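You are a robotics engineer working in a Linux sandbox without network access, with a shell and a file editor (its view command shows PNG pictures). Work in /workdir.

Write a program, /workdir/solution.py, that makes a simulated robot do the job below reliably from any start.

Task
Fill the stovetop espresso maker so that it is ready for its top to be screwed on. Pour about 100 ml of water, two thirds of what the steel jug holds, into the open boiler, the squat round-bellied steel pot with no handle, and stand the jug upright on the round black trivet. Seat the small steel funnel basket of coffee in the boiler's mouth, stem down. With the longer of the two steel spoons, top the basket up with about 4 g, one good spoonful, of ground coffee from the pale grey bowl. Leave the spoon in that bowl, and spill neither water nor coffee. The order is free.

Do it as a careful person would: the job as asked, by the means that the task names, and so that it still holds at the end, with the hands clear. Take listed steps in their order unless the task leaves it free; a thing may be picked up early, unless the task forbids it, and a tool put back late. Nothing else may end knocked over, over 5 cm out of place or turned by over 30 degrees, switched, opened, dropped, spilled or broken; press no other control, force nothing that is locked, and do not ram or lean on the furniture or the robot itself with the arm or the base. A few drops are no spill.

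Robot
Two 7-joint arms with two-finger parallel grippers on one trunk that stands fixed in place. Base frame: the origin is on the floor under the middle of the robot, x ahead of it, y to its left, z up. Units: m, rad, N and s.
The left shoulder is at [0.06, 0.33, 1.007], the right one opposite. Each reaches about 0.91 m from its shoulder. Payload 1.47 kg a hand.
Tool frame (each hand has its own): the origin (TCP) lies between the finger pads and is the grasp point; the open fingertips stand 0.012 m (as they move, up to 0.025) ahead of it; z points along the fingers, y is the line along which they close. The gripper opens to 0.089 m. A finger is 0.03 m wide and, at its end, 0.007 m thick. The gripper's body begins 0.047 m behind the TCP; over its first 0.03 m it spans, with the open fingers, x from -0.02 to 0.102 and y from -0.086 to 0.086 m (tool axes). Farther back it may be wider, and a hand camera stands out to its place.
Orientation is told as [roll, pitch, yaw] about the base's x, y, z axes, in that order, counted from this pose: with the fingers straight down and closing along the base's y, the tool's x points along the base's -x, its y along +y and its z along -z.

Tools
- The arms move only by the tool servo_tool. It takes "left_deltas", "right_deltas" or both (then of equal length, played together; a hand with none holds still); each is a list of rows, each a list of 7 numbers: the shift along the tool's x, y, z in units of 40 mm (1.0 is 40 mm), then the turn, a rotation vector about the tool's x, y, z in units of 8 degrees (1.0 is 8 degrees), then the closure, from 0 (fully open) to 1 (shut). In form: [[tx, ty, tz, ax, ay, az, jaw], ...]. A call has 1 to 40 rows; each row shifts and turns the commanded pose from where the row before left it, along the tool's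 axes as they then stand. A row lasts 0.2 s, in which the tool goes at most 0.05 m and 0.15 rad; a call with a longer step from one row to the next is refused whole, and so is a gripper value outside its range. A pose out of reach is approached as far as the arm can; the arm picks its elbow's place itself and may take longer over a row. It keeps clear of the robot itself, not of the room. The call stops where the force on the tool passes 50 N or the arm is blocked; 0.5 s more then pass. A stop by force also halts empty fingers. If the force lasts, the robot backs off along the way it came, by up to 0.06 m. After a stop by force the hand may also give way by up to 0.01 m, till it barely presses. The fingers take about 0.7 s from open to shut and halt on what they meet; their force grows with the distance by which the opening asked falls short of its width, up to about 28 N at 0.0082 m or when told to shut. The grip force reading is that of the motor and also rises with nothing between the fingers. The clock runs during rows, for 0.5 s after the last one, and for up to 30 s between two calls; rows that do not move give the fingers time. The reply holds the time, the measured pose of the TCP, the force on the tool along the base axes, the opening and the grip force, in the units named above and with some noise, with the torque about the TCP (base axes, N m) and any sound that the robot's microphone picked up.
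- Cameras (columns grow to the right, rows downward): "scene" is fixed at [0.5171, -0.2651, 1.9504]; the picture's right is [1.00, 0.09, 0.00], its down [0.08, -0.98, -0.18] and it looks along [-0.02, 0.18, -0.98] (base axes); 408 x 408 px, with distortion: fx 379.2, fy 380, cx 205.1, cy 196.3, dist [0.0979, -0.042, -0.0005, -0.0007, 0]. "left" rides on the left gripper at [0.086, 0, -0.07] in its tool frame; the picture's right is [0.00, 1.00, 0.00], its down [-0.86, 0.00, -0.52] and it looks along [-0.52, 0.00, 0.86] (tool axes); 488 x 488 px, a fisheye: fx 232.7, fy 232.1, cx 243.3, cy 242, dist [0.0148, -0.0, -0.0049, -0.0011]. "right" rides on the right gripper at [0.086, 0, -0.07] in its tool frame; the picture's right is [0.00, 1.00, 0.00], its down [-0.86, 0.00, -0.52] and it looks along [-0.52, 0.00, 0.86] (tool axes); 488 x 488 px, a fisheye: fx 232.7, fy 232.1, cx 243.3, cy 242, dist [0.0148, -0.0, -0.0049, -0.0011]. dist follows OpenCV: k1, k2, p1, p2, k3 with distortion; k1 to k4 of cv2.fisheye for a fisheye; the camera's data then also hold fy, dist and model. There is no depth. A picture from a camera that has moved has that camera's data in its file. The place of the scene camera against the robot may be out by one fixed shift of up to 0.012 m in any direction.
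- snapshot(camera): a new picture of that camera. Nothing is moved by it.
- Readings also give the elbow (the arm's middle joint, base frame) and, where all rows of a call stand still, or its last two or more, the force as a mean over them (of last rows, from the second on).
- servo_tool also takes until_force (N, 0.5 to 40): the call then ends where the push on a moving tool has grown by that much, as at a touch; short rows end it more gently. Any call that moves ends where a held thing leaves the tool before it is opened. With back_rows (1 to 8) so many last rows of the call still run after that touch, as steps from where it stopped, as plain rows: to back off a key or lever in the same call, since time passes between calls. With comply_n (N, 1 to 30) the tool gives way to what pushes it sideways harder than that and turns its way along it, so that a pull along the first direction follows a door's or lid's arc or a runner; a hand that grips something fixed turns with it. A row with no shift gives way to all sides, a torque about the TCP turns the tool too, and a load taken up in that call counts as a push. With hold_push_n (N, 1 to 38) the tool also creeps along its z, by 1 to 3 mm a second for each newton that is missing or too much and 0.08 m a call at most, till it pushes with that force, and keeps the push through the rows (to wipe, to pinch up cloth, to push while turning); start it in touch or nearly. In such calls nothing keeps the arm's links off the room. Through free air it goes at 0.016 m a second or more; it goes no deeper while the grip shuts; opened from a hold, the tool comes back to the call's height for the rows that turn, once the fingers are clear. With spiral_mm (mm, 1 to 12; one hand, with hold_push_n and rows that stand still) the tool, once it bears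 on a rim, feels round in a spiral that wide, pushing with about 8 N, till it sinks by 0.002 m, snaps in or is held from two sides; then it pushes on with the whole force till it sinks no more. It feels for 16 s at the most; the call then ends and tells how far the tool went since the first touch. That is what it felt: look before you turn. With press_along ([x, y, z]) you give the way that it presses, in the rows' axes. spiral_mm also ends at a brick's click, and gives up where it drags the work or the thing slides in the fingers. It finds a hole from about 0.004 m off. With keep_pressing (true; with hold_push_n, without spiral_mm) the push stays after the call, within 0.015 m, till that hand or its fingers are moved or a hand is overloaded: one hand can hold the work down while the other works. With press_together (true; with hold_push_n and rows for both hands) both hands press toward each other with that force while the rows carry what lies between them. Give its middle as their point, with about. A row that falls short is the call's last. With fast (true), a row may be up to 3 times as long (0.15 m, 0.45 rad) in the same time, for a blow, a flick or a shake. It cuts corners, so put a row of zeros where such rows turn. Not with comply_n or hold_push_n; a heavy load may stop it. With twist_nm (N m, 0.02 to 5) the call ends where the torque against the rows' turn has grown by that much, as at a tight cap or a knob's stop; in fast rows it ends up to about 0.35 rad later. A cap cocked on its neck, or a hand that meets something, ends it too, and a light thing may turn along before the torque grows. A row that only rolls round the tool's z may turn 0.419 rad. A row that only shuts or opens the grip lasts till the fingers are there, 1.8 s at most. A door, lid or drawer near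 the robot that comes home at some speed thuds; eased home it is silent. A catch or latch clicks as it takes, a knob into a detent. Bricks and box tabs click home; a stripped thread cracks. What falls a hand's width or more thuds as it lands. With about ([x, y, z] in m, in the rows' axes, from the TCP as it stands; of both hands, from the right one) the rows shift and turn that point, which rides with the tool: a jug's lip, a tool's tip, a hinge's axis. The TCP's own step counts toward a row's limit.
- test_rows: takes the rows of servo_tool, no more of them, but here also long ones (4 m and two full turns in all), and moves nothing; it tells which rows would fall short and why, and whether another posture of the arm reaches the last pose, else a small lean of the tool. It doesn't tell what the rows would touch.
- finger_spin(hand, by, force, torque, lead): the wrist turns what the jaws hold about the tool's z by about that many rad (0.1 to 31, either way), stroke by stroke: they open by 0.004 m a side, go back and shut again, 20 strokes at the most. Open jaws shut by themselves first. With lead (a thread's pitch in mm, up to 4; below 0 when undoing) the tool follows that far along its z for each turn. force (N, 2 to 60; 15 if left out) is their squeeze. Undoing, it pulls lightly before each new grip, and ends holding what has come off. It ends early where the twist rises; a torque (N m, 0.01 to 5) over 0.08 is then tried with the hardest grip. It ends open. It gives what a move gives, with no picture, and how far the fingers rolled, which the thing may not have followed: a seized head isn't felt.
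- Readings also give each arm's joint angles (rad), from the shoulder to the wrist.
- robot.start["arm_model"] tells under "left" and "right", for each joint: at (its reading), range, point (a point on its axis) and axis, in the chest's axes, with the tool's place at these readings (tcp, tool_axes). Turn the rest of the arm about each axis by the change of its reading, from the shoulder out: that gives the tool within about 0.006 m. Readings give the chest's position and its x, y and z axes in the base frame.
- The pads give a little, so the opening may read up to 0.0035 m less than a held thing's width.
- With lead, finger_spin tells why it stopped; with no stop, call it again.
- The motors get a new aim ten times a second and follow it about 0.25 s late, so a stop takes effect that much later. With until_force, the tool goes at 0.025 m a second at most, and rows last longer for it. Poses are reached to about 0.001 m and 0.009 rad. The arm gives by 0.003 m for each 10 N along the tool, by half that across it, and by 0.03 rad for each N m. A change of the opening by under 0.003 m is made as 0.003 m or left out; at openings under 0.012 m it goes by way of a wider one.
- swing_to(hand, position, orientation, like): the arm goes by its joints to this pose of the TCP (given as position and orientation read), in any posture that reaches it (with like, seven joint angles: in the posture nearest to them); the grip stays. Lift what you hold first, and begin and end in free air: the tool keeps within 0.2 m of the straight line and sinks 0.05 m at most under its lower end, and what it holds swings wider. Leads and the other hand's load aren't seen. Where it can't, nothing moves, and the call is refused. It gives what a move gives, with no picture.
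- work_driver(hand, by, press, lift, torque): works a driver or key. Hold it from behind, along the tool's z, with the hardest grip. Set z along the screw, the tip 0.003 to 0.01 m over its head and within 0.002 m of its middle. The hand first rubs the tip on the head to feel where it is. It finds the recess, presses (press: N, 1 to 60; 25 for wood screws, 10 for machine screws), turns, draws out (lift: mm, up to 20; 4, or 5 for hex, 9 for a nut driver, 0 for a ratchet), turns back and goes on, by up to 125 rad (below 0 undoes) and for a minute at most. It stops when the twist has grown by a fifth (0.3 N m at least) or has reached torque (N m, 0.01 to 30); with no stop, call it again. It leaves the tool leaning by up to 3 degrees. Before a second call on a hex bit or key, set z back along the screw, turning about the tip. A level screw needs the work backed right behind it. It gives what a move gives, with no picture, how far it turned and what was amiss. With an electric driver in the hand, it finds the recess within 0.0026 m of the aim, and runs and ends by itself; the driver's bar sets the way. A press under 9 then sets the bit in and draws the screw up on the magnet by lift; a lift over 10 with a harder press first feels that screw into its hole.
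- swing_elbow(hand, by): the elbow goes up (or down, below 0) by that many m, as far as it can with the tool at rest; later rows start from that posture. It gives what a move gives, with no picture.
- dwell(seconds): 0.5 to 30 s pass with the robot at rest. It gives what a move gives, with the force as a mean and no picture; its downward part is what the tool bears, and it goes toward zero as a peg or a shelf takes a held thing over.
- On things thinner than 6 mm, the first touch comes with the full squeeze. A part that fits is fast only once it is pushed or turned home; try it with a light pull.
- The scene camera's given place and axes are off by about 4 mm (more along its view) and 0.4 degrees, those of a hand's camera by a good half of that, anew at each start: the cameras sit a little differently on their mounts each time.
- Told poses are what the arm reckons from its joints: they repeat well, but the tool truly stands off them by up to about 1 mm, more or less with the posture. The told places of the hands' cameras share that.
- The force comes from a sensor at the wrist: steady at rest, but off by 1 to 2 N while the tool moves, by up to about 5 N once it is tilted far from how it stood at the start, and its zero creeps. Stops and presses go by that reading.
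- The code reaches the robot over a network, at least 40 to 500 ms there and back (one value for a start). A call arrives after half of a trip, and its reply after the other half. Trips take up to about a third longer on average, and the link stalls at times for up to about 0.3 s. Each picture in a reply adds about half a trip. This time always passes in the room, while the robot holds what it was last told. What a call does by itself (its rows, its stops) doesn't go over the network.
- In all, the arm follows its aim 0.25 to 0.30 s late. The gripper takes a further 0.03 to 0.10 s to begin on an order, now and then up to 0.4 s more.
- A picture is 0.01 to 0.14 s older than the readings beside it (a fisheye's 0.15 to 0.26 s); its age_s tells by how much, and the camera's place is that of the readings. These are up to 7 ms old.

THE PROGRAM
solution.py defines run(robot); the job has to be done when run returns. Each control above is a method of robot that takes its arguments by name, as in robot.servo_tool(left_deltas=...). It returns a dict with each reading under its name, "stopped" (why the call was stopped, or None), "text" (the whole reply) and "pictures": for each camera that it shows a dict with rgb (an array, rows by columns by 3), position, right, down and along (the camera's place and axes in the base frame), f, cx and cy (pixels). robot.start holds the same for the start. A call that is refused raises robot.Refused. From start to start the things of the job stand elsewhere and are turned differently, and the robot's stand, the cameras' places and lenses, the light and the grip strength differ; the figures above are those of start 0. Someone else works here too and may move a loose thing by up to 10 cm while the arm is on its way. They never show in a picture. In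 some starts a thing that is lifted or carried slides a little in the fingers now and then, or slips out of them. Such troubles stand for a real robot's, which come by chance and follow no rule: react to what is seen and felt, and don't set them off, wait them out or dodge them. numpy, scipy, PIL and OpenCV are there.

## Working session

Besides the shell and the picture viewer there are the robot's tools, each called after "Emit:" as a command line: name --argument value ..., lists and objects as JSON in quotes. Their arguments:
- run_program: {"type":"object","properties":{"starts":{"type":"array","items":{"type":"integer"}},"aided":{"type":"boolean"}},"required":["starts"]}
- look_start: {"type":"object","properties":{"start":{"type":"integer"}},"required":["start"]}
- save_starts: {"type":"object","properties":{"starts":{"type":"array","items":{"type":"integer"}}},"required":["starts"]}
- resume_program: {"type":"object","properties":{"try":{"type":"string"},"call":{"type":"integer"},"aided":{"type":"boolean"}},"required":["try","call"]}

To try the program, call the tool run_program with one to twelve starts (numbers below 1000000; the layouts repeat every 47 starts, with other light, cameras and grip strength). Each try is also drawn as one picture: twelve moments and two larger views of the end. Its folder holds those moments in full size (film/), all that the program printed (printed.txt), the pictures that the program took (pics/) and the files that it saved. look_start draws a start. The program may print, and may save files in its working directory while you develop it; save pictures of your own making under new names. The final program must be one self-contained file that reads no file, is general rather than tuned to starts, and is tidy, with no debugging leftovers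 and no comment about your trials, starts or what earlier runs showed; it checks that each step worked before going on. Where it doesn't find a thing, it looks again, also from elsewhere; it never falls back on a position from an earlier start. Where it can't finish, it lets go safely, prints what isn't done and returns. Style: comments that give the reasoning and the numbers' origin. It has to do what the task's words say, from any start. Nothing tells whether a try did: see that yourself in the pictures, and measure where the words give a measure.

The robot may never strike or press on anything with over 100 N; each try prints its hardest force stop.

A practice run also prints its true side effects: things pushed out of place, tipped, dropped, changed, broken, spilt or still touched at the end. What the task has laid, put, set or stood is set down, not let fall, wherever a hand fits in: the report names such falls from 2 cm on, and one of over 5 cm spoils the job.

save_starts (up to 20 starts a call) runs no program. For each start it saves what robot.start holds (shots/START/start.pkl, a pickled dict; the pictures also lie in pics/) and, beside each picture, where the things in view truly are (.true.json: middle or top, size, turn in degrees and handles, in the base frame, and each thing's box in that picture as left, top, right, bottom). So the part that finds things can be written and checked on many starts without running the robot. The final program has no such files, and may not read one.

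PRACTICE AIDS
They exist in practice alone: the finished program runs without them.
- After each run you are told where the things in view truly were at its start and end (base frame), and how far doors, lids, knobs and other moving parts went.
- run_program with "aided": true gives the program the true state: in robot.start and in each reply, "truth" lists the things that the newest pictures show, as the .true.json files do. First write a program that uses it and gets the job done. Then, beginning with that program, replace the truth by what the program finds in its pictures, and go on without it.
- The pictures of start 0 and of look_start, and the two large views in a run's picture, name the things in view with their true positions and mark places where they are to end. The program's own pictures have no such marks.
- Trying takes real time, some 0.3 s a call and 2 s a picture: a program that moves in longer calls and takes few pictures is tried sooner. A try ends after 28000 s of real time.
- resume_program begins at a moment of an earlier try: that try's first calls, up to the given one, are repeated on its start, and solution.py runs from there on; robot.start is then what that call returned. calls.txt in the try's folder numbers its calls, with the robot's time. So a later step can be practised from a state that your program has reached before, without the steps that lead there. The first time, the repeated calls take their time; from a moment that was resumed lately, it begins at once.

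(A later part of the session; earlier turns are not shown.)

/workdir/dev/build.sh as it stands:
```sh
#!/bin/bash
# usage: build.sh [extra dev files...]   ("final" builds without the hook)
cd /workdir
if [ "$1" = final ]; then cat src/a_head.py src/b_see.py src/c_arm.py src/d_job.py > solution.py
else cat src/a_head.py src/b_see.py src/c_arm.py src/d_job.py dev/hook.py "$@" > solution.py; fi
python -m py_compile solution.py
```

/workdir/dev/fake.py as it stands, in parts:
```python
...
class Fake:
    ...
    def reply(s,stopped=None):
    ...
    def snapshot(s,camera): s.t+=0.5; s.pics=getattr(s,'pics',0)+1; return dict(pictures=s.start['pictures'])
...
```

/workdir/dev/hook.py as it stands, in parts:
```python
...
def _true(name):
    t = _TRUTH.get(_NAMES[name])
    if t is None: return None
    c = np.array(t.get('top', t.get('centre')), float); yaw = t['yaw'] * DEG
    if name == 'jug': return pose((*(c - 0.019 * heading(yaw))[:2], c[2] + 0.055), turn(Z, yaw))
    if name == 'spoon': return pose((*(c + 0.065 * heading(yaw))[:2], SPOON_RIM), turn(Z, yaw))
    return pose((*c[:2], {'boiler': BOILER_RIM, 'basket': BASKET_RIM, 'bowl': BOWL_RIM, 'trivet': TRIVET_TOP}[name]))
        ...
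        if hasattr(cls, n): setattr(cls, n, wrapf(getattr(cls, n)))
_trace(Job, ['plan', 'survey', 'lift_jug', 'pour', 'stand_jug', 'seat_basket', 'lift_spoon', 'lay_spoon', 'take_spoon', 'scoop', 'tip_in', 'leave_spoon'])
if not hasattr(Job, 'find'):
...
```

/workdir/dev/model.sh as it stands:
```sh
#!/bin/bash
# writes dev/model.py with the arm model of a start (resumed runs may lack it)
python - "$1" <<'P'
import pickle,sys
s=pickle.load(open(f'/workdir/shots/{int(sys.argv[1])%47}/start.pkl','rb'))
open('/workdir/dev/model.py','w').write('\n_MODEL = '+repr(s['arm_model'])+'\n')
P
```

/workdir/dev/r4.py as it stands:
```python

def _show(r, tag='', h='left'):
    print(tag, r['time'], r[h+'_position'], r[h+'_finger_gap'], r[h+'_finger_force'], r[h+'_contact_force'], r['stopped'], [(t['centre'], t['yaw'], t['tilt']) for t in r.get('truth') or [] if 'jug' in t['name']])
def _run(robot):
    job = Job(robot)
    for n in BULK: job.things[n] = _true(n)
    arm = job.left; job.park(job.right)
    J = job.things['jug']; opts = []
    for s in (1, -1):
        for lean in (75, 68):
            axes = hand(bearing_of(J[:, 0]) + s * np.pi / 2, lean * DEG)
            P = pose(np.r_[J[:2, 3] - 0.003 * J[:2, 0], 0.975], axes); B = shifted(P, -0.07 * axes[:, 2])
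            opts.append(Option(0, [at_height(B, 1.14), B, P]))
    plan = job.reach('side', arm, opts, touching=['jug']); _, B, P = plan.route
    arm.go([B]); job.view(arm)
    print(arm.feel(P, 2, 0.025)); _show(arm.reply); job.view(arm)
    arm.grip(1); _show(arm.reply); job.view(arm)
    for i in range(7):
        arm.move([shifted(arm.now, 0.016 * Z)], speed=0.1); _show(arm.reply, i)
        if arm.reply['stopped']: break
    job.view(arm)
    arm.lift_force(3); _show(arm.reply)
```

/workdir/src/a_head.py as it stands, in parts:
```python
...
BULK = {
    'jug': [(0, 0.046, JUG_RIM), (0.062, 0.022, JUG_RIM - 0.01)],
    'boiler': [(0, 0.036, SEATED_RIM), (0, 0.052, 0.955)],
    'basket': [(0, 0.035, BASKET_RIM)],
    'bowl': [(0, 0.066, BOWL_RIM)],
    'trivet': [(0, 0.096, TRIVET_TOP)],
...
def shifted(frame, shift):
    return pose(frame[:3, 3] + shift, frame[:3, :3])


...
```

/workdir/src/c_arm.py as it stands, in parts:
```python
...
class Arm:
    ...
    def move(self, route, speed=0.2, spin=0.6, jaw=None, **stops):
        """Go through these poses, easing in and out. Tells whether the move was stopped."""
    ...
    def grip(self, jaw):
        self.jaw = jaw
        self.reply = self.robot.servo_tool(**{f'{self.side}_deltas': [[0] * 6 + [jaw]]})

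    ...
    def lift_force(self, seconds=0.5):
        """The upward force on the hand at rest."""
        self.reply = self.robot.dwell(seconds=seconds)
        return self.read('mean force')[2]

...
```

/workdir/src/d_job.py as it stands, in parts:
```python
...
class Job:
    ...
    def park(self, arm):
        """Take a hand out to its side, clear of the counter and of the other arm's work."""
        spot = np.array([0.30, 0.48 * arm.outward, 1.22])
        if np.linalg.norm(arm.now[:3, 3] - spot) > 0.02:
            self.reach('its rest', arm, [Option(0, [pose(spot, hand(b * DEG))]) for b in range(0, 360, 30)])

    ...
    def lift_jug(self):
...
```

Emit:
run_program --starts '[0]' --aided true

```text
start 0: the program ran to its end; ended at 26 s after 17 calls; force stops 0; side effects: frothing jug is still touched; picture: runs/017_start0/film.png
truly, at the start (base frame, m): steel milk jug middle [0.426, -0.146, 0.965], turned -81.0 degrees; espresso maker boiler middle [0.597, 0.173, 0.945], turned -92.0 degrees; trivet top [0.647, -0.35, 0.928], turned -114.0 degrees; coffee funnel basket middle [0.461, 0.003, 0.941], turned -103.0 degrees; moka pot top [0.598, 0.173, 0.915], turned -92.0 degrees; spoon middle [0.853, -0.054, 0.921], turned -31.0 degrees; cereal bowl middle [0.792, 0.152, 0.942], turned 68.0 degrees; oven temperature dial middle [0.375, 0.03, 0.802], turned to 0.0 degrees (shut 0.0, open 260.0)
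truly, at the end (base frame, m): steel milk jug middle [0.427, -0.143, 1.075], turned -80.0 degrees; espresso maker boiler middle [0.597, 0.173, 0.945], turned -92.0 degrees; trivet top [0.647, -0.35, 0.928], turned -114.0 degrees; coffee funnel basket middle [0.461, 0.003, 0.941], turned -103.0 degrees; moka pot top [0.598, 0.173, 0.915], turned -92.0 degrees; spoon middle [0.853, -0.054, 0.921], turned -31.0 degrees; cereal bowl middle [0.792, 0.152, 0.942], turned 68.0 degrees; oven temperature dial middle [0.375, 0.03, 0.802], turned to 0.0 degrees (shut 0.0, open 260.0); trivet middle [0.647, -0.35, 0.919], turned -114.0 degrees
truly, parts that move: oven temperature dial turns from 0 (shut) to 260 (open) degrees: 0 at the start, 0 to 0 on the way, 0 at the end; cloth cupboard drawer slides from 0 (shut) to 475 (open) mm: 0 at the start, 0 to 0 on the way, 0 at the end
[0 t=0] plan its rest: cost 0.07 note  q [ 0.14 -0.58 -0.38  1.76 -0.22  1.92 -2.36] -> [ 0.14 -0.58 -0.38  1.76 -0.22  1.92 -2.36] (0.0s real)
[1 t=2] plan side: cost 0.25 note  q [ 1.44  0.11 -0.03  1.8  -1.2   1.44  1.88] -> [ 1.34  0.31 -0.11  1.97 -1.35  1.18  2.2 ] (0.0s real)
   [5 t=14.0] stopped: stopped in row 16 (left hand): the force on the tool changed by as much as was asked; the commanded pose now l
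True
 14.0 [0.4199, -0.1244, 0.9766] 0.0887 0.1 [0.5, 0.2, 0.3] stopped in row 16 (left hand): the force on the tool changed by as much as was asked; the commanded pose now lies on the row's line, as far along as the tool got [([0.426, -0.146, 0.965], -80.0, 0)]
 15.7 [0.4197, -0.1245, 0.9773] 0.0832 27.6 [1.3, -1.3, 2.1] None [([0.427, -0.144, 0.965], -80.0, 0)]
0 16.8 [0.4203, -0.1241, 0.9909] 0.0828 27.5 [0.9, 0.7, -3.7] None [([0.427, -0.144, 0.978], -80.0, 1)]
1 17.6 [0.4195, -0.1243, 1.0076] 0.0828 26.6 [0.9, 0.5, -3.9] None [([0.426, -0.144, 0.994], -80.0, 1)]
2 18.5 [0.4201, -0.1235, 1.0236] 0.0828 26.6 [1.0, 0.7, -4.3] None [([0.427, -0.143, 1.011], -80.0, 1)]
3 19.3 [0.4199, -0.1239, 1.0401] 0.0828 26.5 [0.8, 0.2, -4.0] None [([0.427, -0.144, 1.027], -80.0, 1)]
4 20.2 [0.4199, -0.1238, 1.0553] 0.0828 27.1 [0.9, 0.5, -3.7] None [([0.427, -0.143, 1.042], -80.0, 1)]
5 21.0 [0.4194, -0.1237, 1.0722] 0.0828 26.8 [0.8, 0.6, -4.1] None [([0.426, -0.143, 1.059], -80.0, 1)]
6 21.8 [0.4198, -0.1235, 1.0878] 0.0828 26.8 [1.2, 0.8, -3.6] None [([0.427, -0.143, 1.075], -80.0, 1)]
 25.7 [0.4197, -0.1238, 1.0876] 0.0828 27.4 [1.0, 0.9, -3.8] None [([0.427, -0.143, 1.075], -80.0, 1)]
```

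```bash
cd /workdir && cat > dev/r5.py <<'E'

def _show(r, tag='', h='right'):
    print(tag, r['time'], r[h+'_position'], r[h+'_finger_gap'], r[h+'_contact_force'][2], r['stopped'], [(t['centre'], t['yaw'], t['tilt']) for t in r.get('truth') or [] if 'jug' in t['name']])
def _run(robot):
    job = Job(robot)
    for n in BULK: job.things[n] = _true(n)
    arm = job.right; job.park(job.left)
    job.lift_jug(); P = arm.now; _show(arm.reply)
    for d in ((0, 0, 0.09), (0.0, -0.08, 0.1), (0, 0.05, 0.1), (0, 0, 0.09), (0, 0, -0.019)):
        arm.move([shifted(P, d)], speed=0.1); _show(arm.reply)
        if arm.reply['stopped']: arm.lift_force(2); _show(arm.reply); return
    arm.grip(0)
E
dev/build.sh dev/r5.py; sed -i 's/^_trace(Job/if not globals().get("_QUIET"): _trace(Job/' dev/hook.py; cat > dev/sum.sh <<'E'
#!/bin/bash
# usage: sum.sh RUN [grep pattern]
for d in $(ls -d /workdir/runs/$1_* | sort -V); do echo "== $(basename $d)"; grep -E "${2:-.}" $d/printed.txt | cut -c1-${3:-170}; done
E
chmod +x dev/sum.sh
```

```text
(no output)
```

Emit:
run_program --starts '[0,2,3,4,5,7,8,9,10,12]' --aided true

```text
start 0: the program ran to its end; ended at 33 s after 17 calls; force stops 0; side effects: none; picture: runs/018_start0/film.png
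truly, at the start (base frame, m): steel milk jug middle [0.426, -0.146, 0.965], turned -81.0 degrees; espresso maker boiler middle [0.597, 0.173, 0.945], turned -92.0 degrees; trivet top [0.647, -0.35, 0.928], turned -114.0 degrees; coffee funnel basket middle [0.461, 0.003, 0.941], turned -103.0 degrees; moka pot top [0.598, 0.173, 0.915], turned -92.0 degrees; spoon middle [0.853, -0.054, 0.921], turned -31.0 degrees; cereal bowl middle [0.792, 0.152, 0.942], turned 68.0 degrees; oven temperature dial middle [0.375, 0.03, 0.802], turned to 0.0 degrees (shut 0.0, open 260.0)
truly, at the end (base frame, m): steel milk jug middle [0.428, -0.147, 0.965], turned -80.0 degrees; espresso maker boiler middle [0.597, 0.173, 0.945], turned -92.0 degrees; trivet top [0.647, -0.35, 0.928], turned -114.0 degrees; coffee funnel basket middle [0.461, 0.003, 0.941], turned -103.0 degrees; moka pot top [0.598, 0.173, 0.915], turned -92.0 degrees; spoon middle [0.853, -0.054, 0.921], turned -31.0 degrees; cereal bowl middle [0.792, 0.152, 0.942], turned 68.0 degrees; trivet middle [0.647, -0.35, 0.919], turned -114.0 degrees; cloth cupboard drawer middle [0.589, -0.481, 0.779], slid to 0.0 (shut 0.0, open 0.475)
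truly, parts that move: oven temperature dial turns from 0 (shut) to 260 (open) degrees: 0 at the start, 0 to 0 on the way, 0 at the end; oven mode dial turns from 0 (shut) to 270 (open) degrees: 0 at the start, 0 to 0 on the way, 0 at the end; cloth cupboard drawer slides from 0 (shut) to 475 (open) mm: 0 at the start, 0 to 0 on the way, 0 at the end
[0 t=0] plan its rest: cost 0.06 note  q [ 0.14 -0.58 -0.38  1.76 -0.22  1.92 -2.36] -> [ 0.14 -0.58 -0.38  1.76 -0.22  1.92 -2.36] (0.0s real)
[1 t=1] plan the jug: cost 0.25 note  q [ 0.51 -0.19  0.    1.78 -0.    1.55  1.92] -> [ 0.51 -0.18  0.    2.22 -0.    1.1   1.92] (0.0s real)
   [6 t=14.4] stopped: stopped in row 22 (right hand): the force on the tool changed by as much as was asked; the commanded pose now 
jug weight 3.49
[11 t=21] lift_jug  (25.5s real)
 20.6 [0.4228, -0.128, 0.9892] 0.0785 -3.5 None [([0.426, -0.147, 0.976], -80.0, 1)]
 22.6 [0.4229, -0.128, 1.0793] 0.0785 -3.3 None [([0.426, -0.148, 1.066], -80.0, 1)]
 24.7 [0.4223, -0.2079, 1.0895] 0.0785 -3.3 None [([0.426, -0.227, 1.076], -80.0, 1)]
 27.1 [0.4231, -0.0777, 1.0891] 0.0785 -3.6 None [([0.426, -0.097, 1.076], -80.0, 1)]
 28.8 [0.4223, -0.1282, 1.0792] 0.0785 -3.4 None [([0.425, -0.148, 1.066], -80.0, 1)]
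 31.0 [0.4242, -0.1274, 0.9783] 0.0785 10.9 None [([0.428, -0.147, 0.965], -80.0, 0)]

start 2: the program ran to its end; ended at 30 s after 17 calls; force stops 0; side effects: none; picture: runs/018_start2/film.png
truly, at the start (base frame, m): steel milk jug middle [0.443, -0.116, 0.965], turned -159.0 degrees; espresso maker boiler middle [0.386, 0.037, 0.944], turned 170.0 degrees; trivet top [0.634, -0.306, 0.928], turned 169.0 degrees; coffee funnel basket middle [0.517, 0.387, 0.941], turned -57.0 degrees; moka pot top [0.386, 0.037, 0.914], turned 170.0 degrees; spoon middle [0.706, -0.053, 0.921], turned 70.0 degrees; cereal bowl middle [0.676, 0.221, 0.942], turned -110.0 degrees
truly, at the end (base frame, m): steel milk jug middle [0.443, -0.116, 0.965], turned -159.0 degrees; espresso maker boiler middle [0.386, 0.037, 0.944], turned 170.0 degrees; trivet top [0.634, -0.306, 0.928], turned 169.0 degrees; coffee funnel basket middle [0.517, 0.387, 0.941], turned -57.0 degrees; moka pot top [0.386, 0.037, 0.914], turned 170.0 degrees; spoon middle [0.706, -0.053, 0.921], turned 70.0 degrees; cereal bowl middle [0.676, 0.221, 0.942], turned -110.0 degrees; trivet middle [0.634, -0.306, 0.919], turned 169.0 degrees; cloth cupboard drawer middle [0.539, -0.481, 0.779], slid to 0.0 (shut 0.0, open 0.475)
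truly, parts that move: cloth cupboard drawer slides from 0 (shut) to 475 (open) mm: 0 at the start, 0 to 0 on the way, 0 at the end
[0 t=0] plan its rest: cost 0.08 note  q [ 0.14 -0.58 -0.38  1.76 -0.22  1.92 -1.84] -> [ 0.14 -0.58 -0.38  1.76 -0.22  1.92 -1.84] (0.0s real)
[1 t=2] plan the jug: cost 0.70 note  q [ 1.78 -0.14 -1.17  1.63 -0.13  1.57 -2.9 ] -> [ 1.79 -0.14 -1.24  2.07 -0.14  1.12 -2.89] (0.0s real)
   [6 t=11.8] stopped: stopped in row 21 (right hand): the force on the tool changed by as much as was asked; the commanded pose now 
jug weight 3.53
[11 t=18] lift_jug  (29.3s real)
 17.8 [0.4597, -0.1095, 0.9885] 0.0783 -3.6 None [([0.441, -0.116, 0.975], -159.0, 1)]
 19.8 [0.46, -0.1091, 1.079] 0.0783 -3.8 None [([0.442, -0.116, 1.065], -159.0, 1)]
 21.8 [0.4597, -0.1893, 1.0882] 0.0783 -3.5 None [([0.441, -0.196, 1.075], -159.0, 1)]
 24.2 [0.4597, -0.0601, 1.089] 0.0783 -3.2 None [([0.441, -0.067, 1.076], -159.0, 1)]
 25.8 [0.4592, -0.1094, 1.0787] 0.0783 -3.5 None [([0.441, -0.116, 1.065], -159.0, 1)]
 28.0 [0.4611, -0.1093, 0.9784] 0.0783 15.2 None [([0.443, -0.116, 0.965], -159.0, 0)]

start 3: the program ran to its end; ended at 34 s after 17 calls; force stops 0; side effects: none; picture: runs/018_start3/film.png
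truly, at the start (base frame, m): steel milk jug middle [0.418, -0.132, 0.965], turned -117.0 degrees; espresso maker boiler middle [0.528, 0.084, 0.944], turned -103.0 degrees; trivet top [0.655, -0.284, 0.928], turned 134.0 degrees; coffee funnel basket middle [0.543, 0.387, 0.941], turned -19.0 degrees; moka pot top [0.528, 0.084, 0.914], turned -103.0 degrees; spoon middle [0.697, 0.024, 0.921], turned -111.0 degrees; cereal bowl middle [0.758, 0.262, 0.942], turned -30.0 degrees
truly, at the end (base frame, m): steel milk jug middle [0.42, -0.135, 0.965], turned -113.0 degrees; espresso maker boiler middle [0.528, 0.084, 0.944], turned -103.0 degrees; trivet top [0.655, -0.284, 0.928], turned 134.0 degrees; coffee funnel basket middle [0.543, 0.387, 0.941], turned -19.0 degrees; moka pot top [0.528, 0.084, 0.914], turned -103.0 degrees; spoon middle [0.697, 0.024, 0.921], turned -111.0 degrees; cereal bowl middle [0.758, 0.262, 0.942], turned -30.0 degrees; oven temperature dial middle [0.375, 0.03, 0.802], turned to 0.0 degrees (shut 0.0, open 260.0); trivet middle [0.655, -0.284, 0.919], turned 134.0 degrees; oven mode dial middle [0.375, 0.37, 0.802], turned to 0.0 degrees (shut 0.0, open 270.0); cloth cupboard drawer middle [0.589, -0.481, 0.779], slid to 0.0 (shut 0.0, open 0.475)
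truly, parts that move: oven mode dial turns from 0 (shut) to 270 (open) degrees: 0 at the start, 0 to 0 on the way, 0 at the end; oven temperature dial turns from 0 (shut) to 260 (open) degrees: 0 at the start, 0 to 0 on the way, 0 at the end; cloth cupboard drawer slides from 0 (shut) to 475 (open) mm: 0 at the start, 0 to 0 on the way, 0 at the end
[0 t=0] plan its rest: cost 0.08 note  q [ 0.14 -0.58 -0.39  1.76 -0.22  1.92 -2.36] -> [ 0.14 -0.58 -0.39  1.76 -0.22  1.92 -2.36] (0.0s real)
[1 t=2] plan the jug: cost 0.28 note  q [ 0.53 -0.16 -0.    1.75 -0.    1.56  2.57] -> [ 0.53 -0.15  0.    2.19 -0.    1.1   2.57] (0.0s real)
   [6 t=15.7] stopped: stopped in row 22 (right hand): the force on the tool changed by as much as was asked; the commanded pose now 
jug weight 3.7600000000000002
[11 t=22] lift_jug  (34.8s real)
 21.8 [0.4263, -0.1164, 0.9896] 0.0783 -3.8 None [([0.418, -0.135, 0.977], -117.0, 1)]
 23.8 [0.4268, -0.1161, 1.0796] 0.0777 -3.5 None [([0.418, -0.135, 1.06], -116.0, 0)]
 25.9 [0.4254, -0.1975, 1.0892] 0.0763 -3.8 None [([0.417, -0.217, 1.063], -114.0, 0)]
 28.4 [0.4263, -0.0651, 1.0902] 0.0763 -3.6 None [([0.418, -0.084, 1.064], -114.0, 0)]
 30.0 [0.4267, -0.1173, 1.079] 0.0763 -3.7 None [([0.419, -0.137, 1.053], -114.0, 0)]
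 32.3 [0.4286, -0.1142, 0.9815] 0.0781 13.0 None [([0.42, -0.135, 0.965], -113.0, 0)]

start 4: the program ran to its end; ended at 31 s after 17 calls; force stops 0; side effects: none; picture: runs/018_start4/film.png
truly, at the start (base frame, m): steel milk jug middle [0.437, -0.137, 0.965], turned 178.0 degrees; espresso maker boiler middle [0.469, 0.062, 0.944], turned 130.0 degrees; trivet top [0.593, -0.341, 0.928], turned -26.0 degrees; coffee funnel basket middle [0.427, 0.293, 0.941], turned 85.0 degrees; moka pot top [0.469, 0.062, 0.914], turned 130.0 degrees; spoon middle [0.742, 0.076, 0.921], turned -33.0 degrees; cereal bowl middle [0.755, 0.249, 0.942], turned 15.0 degrees
truly, at the end (base frame, m): steel milk jug middle [0.437, -0.137, 0.965], turned 178.0 degrees; espresso maker boiler middle [0.469, 0.062, 0.944], turned 130.0 degrees; trivet top [0.593, -0.341, 0.928], turned -26.0 degrees; coffee funnel basket middle [0.427, 0.293, 0.941], turned 85.0 degrees; moka pot top [0.469, 0.062, 0.914], turned 130.0 degrees; spoon middle [0.742, 0.076, 0.921], turned -33.0 degrees; cereal bowl middle [0.755, 0.249, 0.942], turned 15.0 degrees; trivet middle [0.593, -0.341, 0.919], turned -26.0 degrees; cloth cupboard drawer middle [0.539, -0.481, 0.779], slid to 0.0 (shut 0.0, open 0.475); sponge middle [0.66, -0.53, 0.926]
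truly, parts that move: cloth cupboard drawer slides from 0 (shut) to 475 (open) mm: 0 at the start, 0 to 0 on the way, 0 at the end
[0 t=0] plan its rest: cost 0.07 note  q [ 0.69 -0.76 -0.58  1.73 -0.44  2.04 -2.58] -> [ 0.69 -0.76 -0.58  1.73 -0.44  2.04 -2.58] (0.0s real)
[1 t=1] plan the jug: cost 0.05 note  q [ 0.45 -0.11  0.    1.69  0.    1.56 -2.65] -> [ 0.45 -0.1   0.    2.13  0.    1.11 -2.65] (0.0s real)
   [6 t=10.8] stopped: stopped in row 22 (right hand): the force on the tool changed by as much as was asked; the commanded pose now 
jug weight 3.6500000000000004
[11 t=18] lift_jug  (22.8s real)
 17.8 [0.4552, -0.1382, 0.9893] 0.0784 -3.4 None [([0.436, -0.137, 0.976], 177.0, 1)]
 20.0 [0.4553, -0.1377, 1.0794] 0.0784 -3.6 None [([0.436, -0.137, 1.066], 177.0, 1)]
 22.2 [0.4549, -0.218, 1.0888] 0.0784 -3.5 None [([0.435, -0.217, 1.075], 177.0, 1)]
 24.8 [0.4553, -0.0883, 1.0891] 0.0784 -3.8 None [([0.436, -0.087, 1.076], 177.0, 1)]
 26.5 [0.4555, -0.1384, 1.079] 0.0784 -3.5 None [([0.436, -0.137, 1.065], 177.0, 1)]
 28.9 [0.4567, -0.138, 0.9783] 0.0784 8.4 None [([0.437, -0.137, 0.965], 178.0, 0)]

start 5: the program ran to its end; ended at 33 s after 17 calls; force stops 0; side effects: none; picture: runs/018_start5/film.png
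truly, at the start (base frame, m): steel milk jug middle [0.448, -0.283, 0.965], turned 119.0 degrees; espresso maker boiler middle [0.56, 0.072, 0.944], turned -131.0 degrees; trivet top [0.667, -0.31, 0.928], turned -1.0 degrees; coffee funnel basket middle [0.565, 0.241, 0.941], turned -151.0 degrees; moka pot top [0.56, 0.072, 0.914], turned -131.0 degrees; spoon middle [0.8, -0.078, 0.921], turned -72.0 degrees; cereal bowl middle [0.767, 0.263, 0.942], turned 7.0 degrees; trivet middle [0.667, -0.31, 0.919], turned -1.0 degrees
truly, at the end (base frame, m): steel milk jug middle [0.448, -0.283, 0.965], turned 119.0 degrees; espresso maker boiler middle [0.56, 0.072, 0.944], turned -131.0 degrees; trivet top [0.667, -0.31, 0.928], turned -1.0 degrees; coffee funnel basket middle [0.565, 0.241, 0.941], turned -151.0 degrees; moka pot top [0.56, 0.072, 0.914], turned -131.0 degrees; spoon middle [0.8, -0.078, 0.921], turned -72.0 degrees; cereal bowl middle [0.767, 0.263, 0.942], turned 7.0 degrees; trivet middle [0.667, -0.31, 0.919], turned -1.0 degrees; cloth cupboard drawer middle [0.589, -0.481, 0.779], slid to 0.0 (shut 0.0, open 0.475); sponge middle [0.71, -0.53, 0.926]; oven mode dial middle [0.375, 0.37, 0.802], turned to 0.0 degrees (shut 0.0, open 270.0)
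truly, parts that move: oven mode dial turns from 0 (shut) to 270 (open) degrees: 0 at the start, 0 to 0 on the way, 0 at the end; cloth cupboard drawer slides from 0 (shut) to 475 (open) mm: 0 at the start, 0 to 0 on the way, 0 at the end
[0 t=0] plan its rest: cost 0.08 note  q [ 0.14 -0.58 -0.39  1.76 -0.22  1.92 -2.36] -> [ 0.14 -0.58 -0.39  1.76 -0.22  1.92 -2.36] (0.0s real)
[1 t=2] plan the jug: cost 0.08 note  q [ 0.08 -0.25  0.    1.83  0.    1.56 -2.  ] -> [ 0.08 -0.24  0.    2.27  0.    1.11 -2.  ] (0.0s real)
   [6 t=12.7] stopped: stopped in row 22 (right hand): the force on the tool changed by as much as was asked; the commanded pose now 
jug weight 3.8800000000000003
[11 t=20] lift_jug  (30.8s real)
 19.6 [0.4564, -0.2998, 0.9896] 0.0784 -3.5 None [([0.447, -0.283, 0.977], 119.0, 1)]
 21.8 [0.4559, -0.2999, 1.0798] 0.0784 -3.7 None [([0.447, -0.283, 1.067], 119.0, 1)]
 24.0 [0.457, -0.3797, 1.0897] 0.0784 -3.9 None [([0.448, -0.363, 1.077], 119.0, 1)]
 26.6 [0.4559, -0.25, 1.0894] 0.0784 -3.5 None [([0.447, -0.233, 1.077], 119.0, 1)]
 28.5 [0.4565, -0.2997, 1.0801] 0.0784 -3.5 None [([0.447, -0.283, 1.067], 119.0, 1)]
 30.9 [0.4574, -0.2993, 0.978] 0.0784 8.6 None [([0.448, -0.283, 0.965], 119.0, 0)]

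start 7: the program ran to its end; ended at 35 s after 17 calls; force stops 0; side effects: none; picture: runs/018_start7/film.png
truly, at the start (base frame, m): steel milk jug middle [0.395, -0.306, 0.965], turned -111.0 degrees; espresso maker boiler middle [0.533, -0.02, 0.944], turned -135.0 degrees; trivet top [0.667, -0.335, 0.928], turned -83.0 degrees; coffee funnel basket middle [0.523, 0.337, 0.941], turned -179.0 degrees; moka pot top [0.533, -0.02, 0.914], turned -135.0 degrees; spoon middle [0.681, -0.058, 0.921], turned 77.0 degrees; cereal bowl middle [0.752, 0.175, 0.942], turned -147.0 degrees
truly, at the end (base frame, m): steel milk jug middle [0.397, -0.306, 0.965], turned -110.0 degrees; espresso maker boiler middle [0.533, -0.02, 0.944], turned -135.0 degrees; trivet top [0.667, -0.335, 0.928], turned -83.0 degrees; coffee funnel basket middle [0.523, 0.337, 0.941], turned -179.0 degrees; moka pot top [0.533, -0.02, 0.914], turned -135.0 degrees; spoon middle [0.681, -0.058, 0.921], turned 77.0 degrees; cereal bowl middle [0.752, 0.175, 0.942], turned -147.0 degrees; trivet middle [0.667, -0.335, 0.919], turned -83.0 degrees; cloth cupboard drawer middle [0.539, -0.531, 0.779], slid to 0.0 (shut 0.0, open 0.475); sponge middle [0.66, -0.58, 0.926]
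truly, parts that move: cloth cupboard drawer slides from 0 (shut) to 475 (open) mm: 0 at the start, 0 to 0 on the way, 0 at the end
[0 t=0] plan its rest: cost 0.07 note  q [ 0.14 -0.58 -0.39  1.76 -0.22  1.92 -2.36] -> [ 0.14 -0.58 -0.39  1.76 -0.22  1.92 -2.36] (0.0s real)
[1 t=2] plan the jug: cost 0.28 note  q [ 0.12 -0.43  0.    1.99 -0.    1.58  2.06] -> [ 0.12 -0.43  0.    2.44 -0.    1.13  2.06] (0.0s real)
   [6 t=15.8] stopped: stopped in row 22 (right hand): the force on the tool changed by as much as was asked; the commanded pose now 
jug weight 3.8000000000000003
[11 t=22] lift_jug  (27.3s real)
 22.4 [0.4015, -0.2887, 0.9888] 0.0784 -3.6 None [([0.395, -0.307, 0.976], -110.0, 1)]
 24.6 [0.4013, -0.2886, 1.0794] 0.0784 -3.7 None [([0.394, -0.307, 1.067], -110.0, 1)]
 26.7 [0.4015, -0.3693, 1.0887] 0.0784 -3.3 None [([0.395, -0.387, 1.076], -110.0, 1)]
 29.2 [0.4015, -0.2379, 1.0881] 0.0781 -3.6 None [([0.395, -0.256, 1.072], -110.0, 1)]
 30.9 [0.4015, -0.2895, 1.0792] 0.0781 -3.8 None [([0.394, -0.308, 1.063], -110.0, 1)]
 33.2 [0.4035, -0.2883, 0.9811] 0.0781 16.6 None [([0.397, -0.306, 0.965], -110.0, 0)]

start 8: the program ran to its end; ended at 31 s after 17 calls; force stops 0; side effects: none; picture: runs/018_start8/film.png
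truly, at the start (base frame, m): steel milk jug middle [0.405, -0.15, 0.965], turned 48.0 degrees; espresso maker boiler middle [0.525, 0.072, 0.944], turned -108.0 degrees; trivet top [0.701, -0.253, 0.928], turned 179.0 degrees; coffee funnel basket middle [0.55, 0.267, 0.941], turned -7.0 degrees; moka pot top [0.525, 0.072, 0.914], turned -108.0 degrees; spoon middle [0.763, 0.03, 0.921], turned 151.0 degrees; cereal bowl middle [0.838, 0.333, 0.942], turned 167.0 degrees; oven temperature dial middle [0.375, 0.08, 0.802], turned to 0.0 degrees (shut 0.0, open 260.0)
truly, at the end (base frame, m): steel milk jug middle [0.405, -0.149, 0.965], turned 48.0 degrees; espresso maker boiler middle [0.525, 0.072, 0.944], turned -108.0 degrees; trivet top [0.701, -0.253, 0.928], turned 179.0 degrees; coffee funnel basket middle [0.55, 0.267, 0.941], turned -7.0 degrees; moka pot top [0.525, 0.072, 0.914], turned -108.0 degrees; spoon middle [0.763, 0.03, 0.921], turned 151.0 degrees; cereal bowl middle [0.838, 0.333, 0.942], turned 167.0 degrees; oven temperature dial middle [0.375, 0.08, 0.802], turned to 0.0 degrees (shut 0.0, open 260.0); trivet middle [0.701, -0.253, 0.919], turned 179.0 degrees; cloth cupboard drawer middle [0.589, -0.431, 0.779], slid to 0.0 (shut 0.0, open 0.475); oven mode dial middle [0.375, 0.42, 0.802], turned to 0.0 degrees (shut 0.0, open 270.0)
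truly, parts that move: oven temperature dial turns from 0 (shut) to 260 (open) degrees: 0 at the start, 0 to 0 on the way, 0 at the end; oven mode dial turns from 0 (shut) to 270 (open) degrees: 0 at the start, 0 to 0 on the way, 0 at the end; cloth cupboard drawer slides from 0 (shut) to 475 (open) mm: 0 at the start, 0 to 0 on the way, 0 at the end
[0 t=0] plan its rest: cost 0.10 note  q [ 0.69 -0.76 -0.58  1.73 -0.44  2.04 -2.58] -> [ 0.69 -0.76 -0.58  1.73 -0.44  2.04 -2.58] (0.0s real)
[1 t=2] plan the jug: cost 0.13 note  q [ 0.46 -0.34  0.    1.91  0.    1.57 -0.37] -> [ 0.46 -0.33  0.    2.36  0.    1.12 -0.37] (0.0s real)
   [6 t=13.1] stopped: stopped in row 22 (right hand): the force on the tool changed by as much as was asked; the commanded pose now 
jug weight 3.58
[11 t=19] lift_jug  (21.3s real)
 19.1 [0.3916, -0.1637, 0.9891] 0.0785 -3.4 None [([0.403, -0.15, 0.975], 48.0, 0)]
 21.1 [0.3912, -0.1648, 1.0791] 0.0785 -3.7 None [([0.403, -0.151, 1.065], 48.0, 0)]
 23.0 [0.3915, -0.2436, 1.0884] 0.0785 -3.6 None [([0.404, -0.23, 1.075], 48.0, 0)]
 25.4 [0.3915, -0.1137, 1.0898] 0.0785 -3.7 None [([0.404, -0.1, 1.076], 48.0, 0)]
 27.1 [0.3915, -0.1636, 1.0792] 0.0785 -3.4 None [([0.404, -0.15, 1.065], 48.0, 0)]
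 29.3 [0.3928, -0.1629, 0.9785] 0.0785 12.9 None [([0.405, -0.149, 0.965], 48.0, 0)]

start 9: the program ran to its end; ended at 33 s after 17 calls; force stops 0; side effects: none; picture: runs/018_start9/film.png
truly, at the start (base frame, m): steel milk jug middle [0.423, -0.295, 0.965], turned 11.0 degrees; espresso maker boiler middle [0.372, -0.025, 0.944], turned -88.0 degrees; trivet top [0.678, -0.374, 0.928], turned 83.0 degrees; coffee funnel basket middle [0.459, 0.318, 0.941], turned 134.0 degrees; moka pot top [0.372, -0.025, 0.914], turned -88.0 degrees; spoon middle [0.691, -0.094, 0.921], turned 126.0 degrees; cereal bowl middle [0.738, 0.177, 0.942], turned -129.0 degrees
truly, at the end (base frame, m): steel milk jug middle [0.423, -0.294, 0.965], turned 12.0 degrees; espresso maker boiler middle [0.372, -0.025, 0.944], turned -88.0 degrees; trivet top [0.678, -0.374, 0.928], turned 83.0 degrees; coffee funnel basket middle [0.459, 0.318, 0.941], turned 134.0 degrees; moka pot top [0.372, -0.025, 0.914], turned -88.0 degrees; spoon middle [0.691, -0.094, 0.921], turned 126.0 degrees; cereal bowl middle [0.738, 0.177, 0.942], turned -129.0 degrees; trivet middle [0.678, -0.374, 0.919], turned 83.0 degrees; cloth cupboard drawer middle [0.539, -0.481, 0.779], slid to 0.0 (shut 0.0, open 0.475); sponge middle [0.66, -0.53, 0.926]
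truly, parts that move: cloth cupboard drawer slides from 0 (shut) to 475 (open) mm: 0 at the start, 0 to 0 on the way, 0 at the end
[0 t=0] plan its rest: cost 0.09 note  q [ 0.69 -0.76 -0.58  1.73 -0.44  2.04 -2.58] -> [ 0.69 -0.76 -0.58  1.73 -0.44  2.04 -2.58] (0.0s real)
[1 t=2] plan the jug: cost 0.16 note  q [ 0.09 -0.42  0.    1.98  0.    1.58 -0.1 ] -> [ 0.09 -0.43  0.    2.44  0.    1.13 -0.1 ] (0.0s real)
   [6 t=13.9] stopped: stopped in row 22 (right hand): the force on the tool changed by as much as was asked; the commanded pose now 
jug weight 3.24
[11 t=20] lift_jug  (24.2s real)
 20.5 [0.4033, -0.2976, 0.9893] 0.0783 -3.2 None [([0.421, -0.294, 0.975], 12.0, 1)]
 22.7 [0.4034, -0.2985, 1.0791] 0.0783 -3.7 None [([0.421, -0.294, 1.065], 12.0, 1)]
 24.8 [0.4033, -0.3776, 1.0895] 0.0783 -3.2 None [([0.421, -0.374, 1.076], 12.0, 0)]
 27.3 [0.4033, -0.2472, 1.0896] 0.0783 -3.2 None [([0.421, -0.243, 1.076], 12.0, 0)]
 29.2 [0.4027, -0.2976, 1.0787] 0.078 -3.6 None [([0.42, -0.294, 1.061], 12.0, 1)]
 31.6 [0.4062, -0.2978, 0.9803] 0.0783 13.1 None [([0.423, -0.294, 0.965], 12.0, 0)]

start 10: the program ran to its end; ended at 34 s after 17 calls; force stops 0; side effects: none; picture: runs/018_start10/film.png
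truly, at the start (base frame, m): steel milk jug middle [0.494, -0.254, 0.965], turned -45.0 degrees; espresso maker boiler middle [0.455, 0.265, 0.944], turned 87.0 degrees; trivet top [0.719, -0.332, 0.928], turned -163.0 degrees; coffee funnel basket middle [0.405, 0.104, 0.941], turned -26.0 degrees; moka pot top [0.455, 0.265, 0.914], turned 87.0 degrees; spoon middle [0.827, -0.122, 0.921], turned 1.0 degrees; cereal bowl middle [0.763, 0.159, 0.942], turned 104.0 degrees; oven temperature dial middle [0.375, 0.03, 0.802], turned to 0.0 degrees (shut 0.0, open 260.0)
truly, at the end (base frame, m): steel milk jug middle [0.495, -0.253, 0.965], turned -44.0 degrees; espresso maker boiler middle [0.455, 0.265, 0.944], turned 87.0 degrees; trivet top [0.719, -0.332, 0.928], turned -163.0 degrees; coffee funnel basket middle [0.405, 0.104, 0.941], turned -26.0 degrees; moka pot top [0.455, 0.265, 0.914], turned 87.0 degrees; spoon middle [0.827, -0.122, 0.921], turned 1.0 degrees; cereal bowl middle [0.763, 0.159, 0.942], turned 104.0 degrees; trivet middle [0.719, -0.332, 0.919], turned -163.0 degrees; cloth cupboard drawer middle [0.589, -0.481, 0.779], slid to 0.0 (shut 0.0, open 0.475); oven temperature dial middle [0.375, 0.03, 0.802], turned to 0.0 degrees (shut 0.0, open 260.0); sponge middle [0.71, -0.53, 0.926]; oven mode dial middle [0.375, 0.37, 0.802], turned to 0.0 degrees (shut 0.0, open 270.0)
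truly, parts that move: oven temperature dial turns from 0 (shut) to 260 (open) degrees: 0 at the start, 0 to 0 on the way, 0 at the end; oven mode dial turns from 0 (shut) to 270 (open) degrees: 0 at the start, 0 to 0 on the way, 0 at the end; cloth cupboard drawer slides from 0 (shut) to 475 (open) mm: 0 at the start, 0 to 0 on the way, 0 at the end
[0 t=0] plan its rest: cost 0.08 note  q [ 0.14 -0.58 -0.38  1.76 -0.22  1.92 -1.84] -> [ 0.14 -0.58 -0.38  1.76 -0.22  1.92 -1.84] (0.0s real)
[1 t=2] plan the jug: cost 0.22 note  q [ 0.21 -0.14  0.    1.73  0.    1.56  0.99] -> [ 0.21 -0.13  0.    2.17  0.    1.11  0.99] (0.0s real)
   [6 t=14.4] stopped: stopped in row 22 (right hand): the force on the tool changed by as much as was asked; the commanded pose now 
jug weight 3.38
[11 t=21] lift_jug  (35.2s real)
 21.0 [0.4802, -0.2408, 0.9887] 0.0784 -3.9 None [([0.493, -0.254, 0.975], -45.0, 1)]
 23.1 [0.4799, -0.2403, 1.0794] 0.0781 -3.9 None [([0.493, -0.253, 1.063], -44.0, 1)]
 25.2 [0.4801, -0.3207, 1.0892] 0.0781 -3.9 None [([0.493, -0.333, 1.072], -44.0, 1)]
 27.7 [0.4804, -0.1905, 1.0879] 0.0781 -3.8 None [([0.493, -0.203, 1.071], -44.0, 1)]
 29.4 [0.4795, -0.2417, 1.0787] 0.0781 -4.2 None [([0.492, -0.254, 1.062], -44.0, 1)]
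 31.8 [0.4826, -0.2403, 0.9793] 0.0784 13.2 None [([0.495, -0.253, 0.965], -44.0, 0)]

start 12: the program ran to its end; ended at 22 s after 13 calls; force stops 0; side effects: spilled 4 ml or g; something was spilt; picture: runs/018_start12/film.png
truly, at the start (base frame, m): steel milk jug middle [0.389, -0.053, 0.965], turned 142.0 degrees; espresso maker boiler middle [0.548, 0.167, 0.945], turned -90.0 degrees; trivet top [0.592, -0.283, 0.928], turned -160.0 degrees; coffee funnel basket middle [0.423, 0.407, 0.941], turned 104.0 degrees; moka pot top [0.549, 0.167, 0.915], turned -90.0 degrees; spoon middle [0.644, -0.022, 0.921], turned -62.0 degrees; cereal bowl middle [0.731, 0.166, 0.942], turned 75.0 degrees; trivet middle [0.592, -0.283, 0.919], turned -160.0 degrees
truly, at the end (base frame, m): steel milk jug middle [0.386, -0.055, 0.965], turned 144.0 degrees; espresso maker boiler middle [0.548, 0.167, 0.945], turned -90.0 degrees; trivet top [0.592, -0.283, 0.928], turned -160.0 degrees; coffee funnel basket middle [0.423, 0.407, 0.941], turned 104.0 degrees; moka pot top [0.549, 0.167, 0.915], turned -90.0 degrees; spoon middle [0.644, -0.022, 0.921], turned -62.0 degrees; cereal bowl middle [0.731, 0.166, 0.942], turned 75.0 degrees; trivet middle [0.592, -0.283, 0.919], turned -160.0 degrees
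truly, parts that move: cloth cupboard drawer slides from 0 (shut) to 475 (open) mm: 0 at the start, 0 to 0 on the way, 0 at the end
[0 t=0] plan its rest: cost 0.08 note  q [ 0.14 -0.58 -0.38  1.76 -0.22  1.92 -1.84] -> [ 0.14 -0.58 -0.38  1.76 -0.22  1.92 -1.84] (0.0s real)
[1 t=2] plan the jug: cost 0.06 note  q [ 0.66 -0.13  0.    1.71  0.    1.56 -1.82] -> [ 0.66 -0.12  0.    2.15 -0.    1.11 -1.82] (0.0s real)
   [6 t=10.7] stopped: stopped in row 22 (right hand): the force on the tool changed by as much as was asked; the commanded pose now 
jug weight 3.57
[11 t=17] lift_jug  (19.4s real)
 17.1 [0.4028, -0.0653, 0.9891] 0.0784 -3.3 None [([0.387, -0.053, 0.976], 142.0, 1)]
   [12 t=19.0] stopped: stopped in row 7 (right hand): the held thing left the tool; the commanded pose is now the measured one
 19.0 [0.4037, -0.0658, 1.0753] 0.0056 0.6 stopped in row 7 (right hand): the held thing left the tool; the commanded pose is now the measured one [([0.386, -0.055, 0.965], 144.0, 0)]
 21.6 [0.4036, -0.0659, 1.0754] 0.0 0.2 None [([0.386, -0.055, 0.965], 144.0, 0)]
```

```bash
cd /workdir && cat > dev/pre.py <<'E'

def _resumed(robot):
    robot.start.setdefault('arm_model', _MODEL)
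    for c in ('scene', 'left', 'right'): robot.snapshot(camera=c)
    job = Job(robot)
    for n in BULK:
        if _true(n) is not None: job.things[n] = _true(n)
    return job
E
sed -i 's/^    job = Job(robot)$/    job = _resumed(robot)/; /for n in BULK: job.things/d' dev/r4.py; dev/model.sh 0; dev/build.sh dev/model.py dev/pre.py dev/r4.py
```

```text
(no output)
```

Emit:
resume_program --try "013_start0" --call 1 --aided true

```text
start 0: the program ran to its end; ended at 26 s after 19 calls; force stops 0; side effects: frothing jug is still touched; picture: runs/019_start0/film.png
truly, at the start (base frame, m): steel milk jug middle [0.426, -0.146, 0.965], turned -81.0 degrees; espresso maker boiler middle [0.597, 0.173, 0.945], turned -92.0 degrees; trivet top [0.647, -0.35, 0.928], turned -114.0 degrees; coffee funnel basket middle [0.461, 0.003, 0.941], turned -103.0 degrees; moka pot top [0.598, 0.173, 0.915], turned -92.0 degrees; spoon middle [0.853, -0.054, 0.921], turned -31.0 degrees; cereal bowl middle [0.792, 0.152, 0.942], turned 68.0 degrees; oven temperature dial middle [0.375, 0.03, 0.802], turned to 0.0 degrees (shut 0.0, open 260.0)
truly, at the end (base frame, m): steel milk jug middle [0.429, -0.145, 1.07], turned -76.0 degrees; espresso maker boiler middle [0.597, 0.173, 0.945], turned -92.0 degrees; trivet top [0.647, -0.35, 0.928], turned -114.0 degrees; coffee funnel basket middle [0.461, 0.003, 0.941], turned -103.0 degrees; moka pot top [0.598, 0.173, 0.915], turned -92.0 degrees; spoon middle [0.853, -0.054, 0.921], turned -31.0 degrees; cereal bowl middle [0.792, 0.152, 0.942], turned 68.0 degrees; oven temperature dial middle [0.375, 0.03, 0.802], turned to 0.0 degrees (shut 0.0, open 260.0); trivet middle [0.647, -0.35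, 0.919], turned -114.0 degrees
truly, parts that move: oven temperature dial turns from 0 (shut) to 260 (open) degrees: 0 at the start, 0 to 0 on the way, 0 at the end; cloth cupboard drawer slides from 0 (shut) to 475 (open) mm: 0 at the start, 0 to 0 on the way, 0 at the end
[3 t=0] plan side: cost 0.25 note  q [ 1.44  0.11 -0.03  1.8  -1.2   1.44  1.88] -> [ 1.34  0.31 -0.11  1.97 -1.35  1.18  2.2 ] (0.0s real)
   [7 t=14.6] stopped: stopped in row 16 (left hand): the force on the tool changed by as much as was asked; the commanded pose now l
True
 14.6 [0.4212, -0.1253, 0.9759] 0.0887 0.1 [0.2, 0.9, 0.3] stopped in row 16 (left hand): the force on the tool changed by as much as was asked; the commanded pose now lies on the row's line, as far along as the tool got [([0.427, -0.146, 0.965], -80.0, 0)]
 16.3 [0.421, -0.1246, 0.9765] 0.0832 27.7 [-0.2, 2.1, 3.0] None [([0.428, -0.144, 0.965], -79.0, 0)]
0 17.3 [0.4207, -0.1249, 0.9904] 0.0828 27.4 [0.8, 0.7, -4.0] None [([0.428, -0.144, 0.979], -79.0, 1)]
1 18.1 [0.4212, -0.1248, 1.007] 0.0828 26.9 [1.0, 0.6, -4.1] None [([0.428, -0.144, 0.995], -79.0, 1)]
2 18.9 [0.4214, -0.1244, 1.023] 0.0828 27.3 [1.1, 0.9, -3.8] None [([0.428, -0.144, 1.011], -79.0, 1)]
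3 19.8 [0.4208, -0.1248, 1.0393] 0.0828 27.2 [0.8, 1.0, -4.1] None [([0.428, -0.144, 1.028], -79.0, 1)]
4 20.6 [0.4212, -0.1244, 1.0556] 0.0828 27.2 [0.9, 0.7, -3.8] None [([0.428, -0.144, 1.044], -79.0, 1)]
5 21.5 [0.4213, -0.1251, 1.0714] 0.0828 27.1 [0.7, 0.8, -4.1] None [([0.428, -0.145, 1.06], -79.0, 1)]
6 22.3 [0.4218, -0.1247, 1.0878] 0.0821 25.3 [1.2, 0.9, -3.9] None [([0.429, -0.144, 1.07], -76.0, 3)]
 26.0 [0.4215, -0.1248, 1.0877] 0.0821 25.7 [0.9, 0.7, -4.0] None [([0.429, -0.145, 1.07], -76.0, 3)]
```

```bash
cd /workdir && dev/model.sh 12; dev/build.sh dev/model.py dev/pre.py dev/r4.py
```

```text
(no output)
```

Emit:
resume_program --try "018_start12" --call 1 --aided true

```text
start 12: the program ran to its end; ended at 24 s after 20 calls; force stops 0; side effects: frothing jug is still touched; picture: runs/020_start12/film.png
truly, at the start (base frame, m): steel milk jug middle [0.389, -0.053, 0.965], turned 142.0 degrees; espresso maker boiler middle [0.548, 0.167, 0.945], turned -90.0 degrees; trivet top [0.592, -0.283, 0.928], turned -160.0 degrees; coffee funnel basket middle [0.423, 0.407, 0.941], turned 104.0 degrees; moka pot top [0.549, 0.167, 0.915], turned -90.0 degrees; spoon middle [0.644, -0.022, 0.921], turned -62.0 degrees; cereal bowl middle [0.731, 0.166, 0.942], turned 75.0 degrees; trivet middle [0.592, -0.283, 0.919], turned -160.0 degrees
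truly, at the end (base frame, m): steel milk jug middle [0.389, -0.055, 1.076], turned 143.0 degrees; espresso maker boiler middle [0.548, 0.167, 0.945], turned -90.0 degrees; trivet top [0.592, -0.283, 0.928], turned -160.0 degrees; coffee funnel basket middle [0.423, 0.407, 0.941], turned 104.0 degrees; spoon middle [0.644, -0.022, 0.921], turned -62.0 degrees; cereal bowl middle [0.731, 0.166, 0.942], turned 75.0 degrees; trivet middle [0.592, -0.283, 0.919], turned -160.0 degrees
truly, parts that move: cloth cupboard drawer slides from 0 (shut) to 475 (open) mm: 0 at the start, 0 to 0 on the way, 0 at the end
[3 t=0] plan its rest: cost 0.06 note  q [ 0.14 -0.57 -0.39  1.76 -0.22  1.92 -2.36] -> [ 0.14 -0.57 -0.39  1.76 -0.22  1.92 -2.36] (0.0s real)
[4 t=4] plan side: cost 0.12 note  q [ 0.21  0.28  0.07  1.55  1.07  1.8  -1.96] -> [ 0.32  0.37  0.12  1.87  1.1   1.48 -2.25] (0.0s real)
   [8 t=12.1] stopped: stopped in row 16 (left hand): the force on the tool changed by as much as was asked; the commanded pose now l
True
 12.1 [0.4079, -0.0651, 0.9762] 0.0888 0.0 [-0.2, 0.5, 0.2] stopped in row 16 (left hand): the force on the tool changed by as much as was asked; the commanded pose now lies on the row's line, as far along as the tool got [([0.389, -0.053, 0.965], 142.0, 0)]
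 14.2 [0.4081, -0.065, 0.9766] 0.0832 27.4 [0.2, 0.4, 2.6] None [([0.39, -0.055, 0.965], 143.0, 0)]
0 15.3 [0.4075, -0.0647, 0.9921] 0.0828 26.6 [-0.3, 0.2, -3.7] None [([0.389, -0.055, 0.98], 143.0, 0)]
1 16.1 [0.408, -0.0642, 1.0076] 0.0828 26.7 [-0.2, 0.2, -3.7] None [([0.39, -0.055, 0.996], 143.0, 0)]
2 16.9 [0.4073, -0.0649, 1.0238] 0.0828 27.4 [-0.3, 0.0, -4.0] None [([0.389, -0.055, 1.012], 143.0, 0)]
3 17.8 [0.408, -0.0643, 1.0398] 0.0828 27.6 [-0.5, 0.1, -3.9] None [([0.39, -0.055, 1.028], 143.0, 0)]
4 18.6 [0.4076, -0.0646, 1.0556] 0.0828 26.9 [-0.1, 0.4, -3.8] None [([0.389, -0.055, 1.043], 143.0, 0)]
5 19.4 [0.408, -0.0644, 1.0715] 0.0828 27.3 [-0.1, 0.0, -4.0] None [([0.39, -0.055, 1.059], 143.0, 0)]
6 20.2 [0.4077, -0.0644, 1.0881] 0.0828 26.7 [0.0, 0.1, -3.9] None [([0.389, -0.055, 1.076], 143.0, 0)]
 23.9 [0.4078, -0.0644, 1.0879] 0.0828 27.0 [0.0, 0.2, -3.7] None [([0.389, -0.055, 1.076], 143.0, 0)]
```

```bash
cd /workdir && sed -i 's/^    job = Job(robot)$/    job = _resumed(robot)/; /for n in BULK: job.things/d' dev/r5.py; dev/build.sh dev/model.py dev/pre.py dev/r5.py
```

```text
(no output)
```

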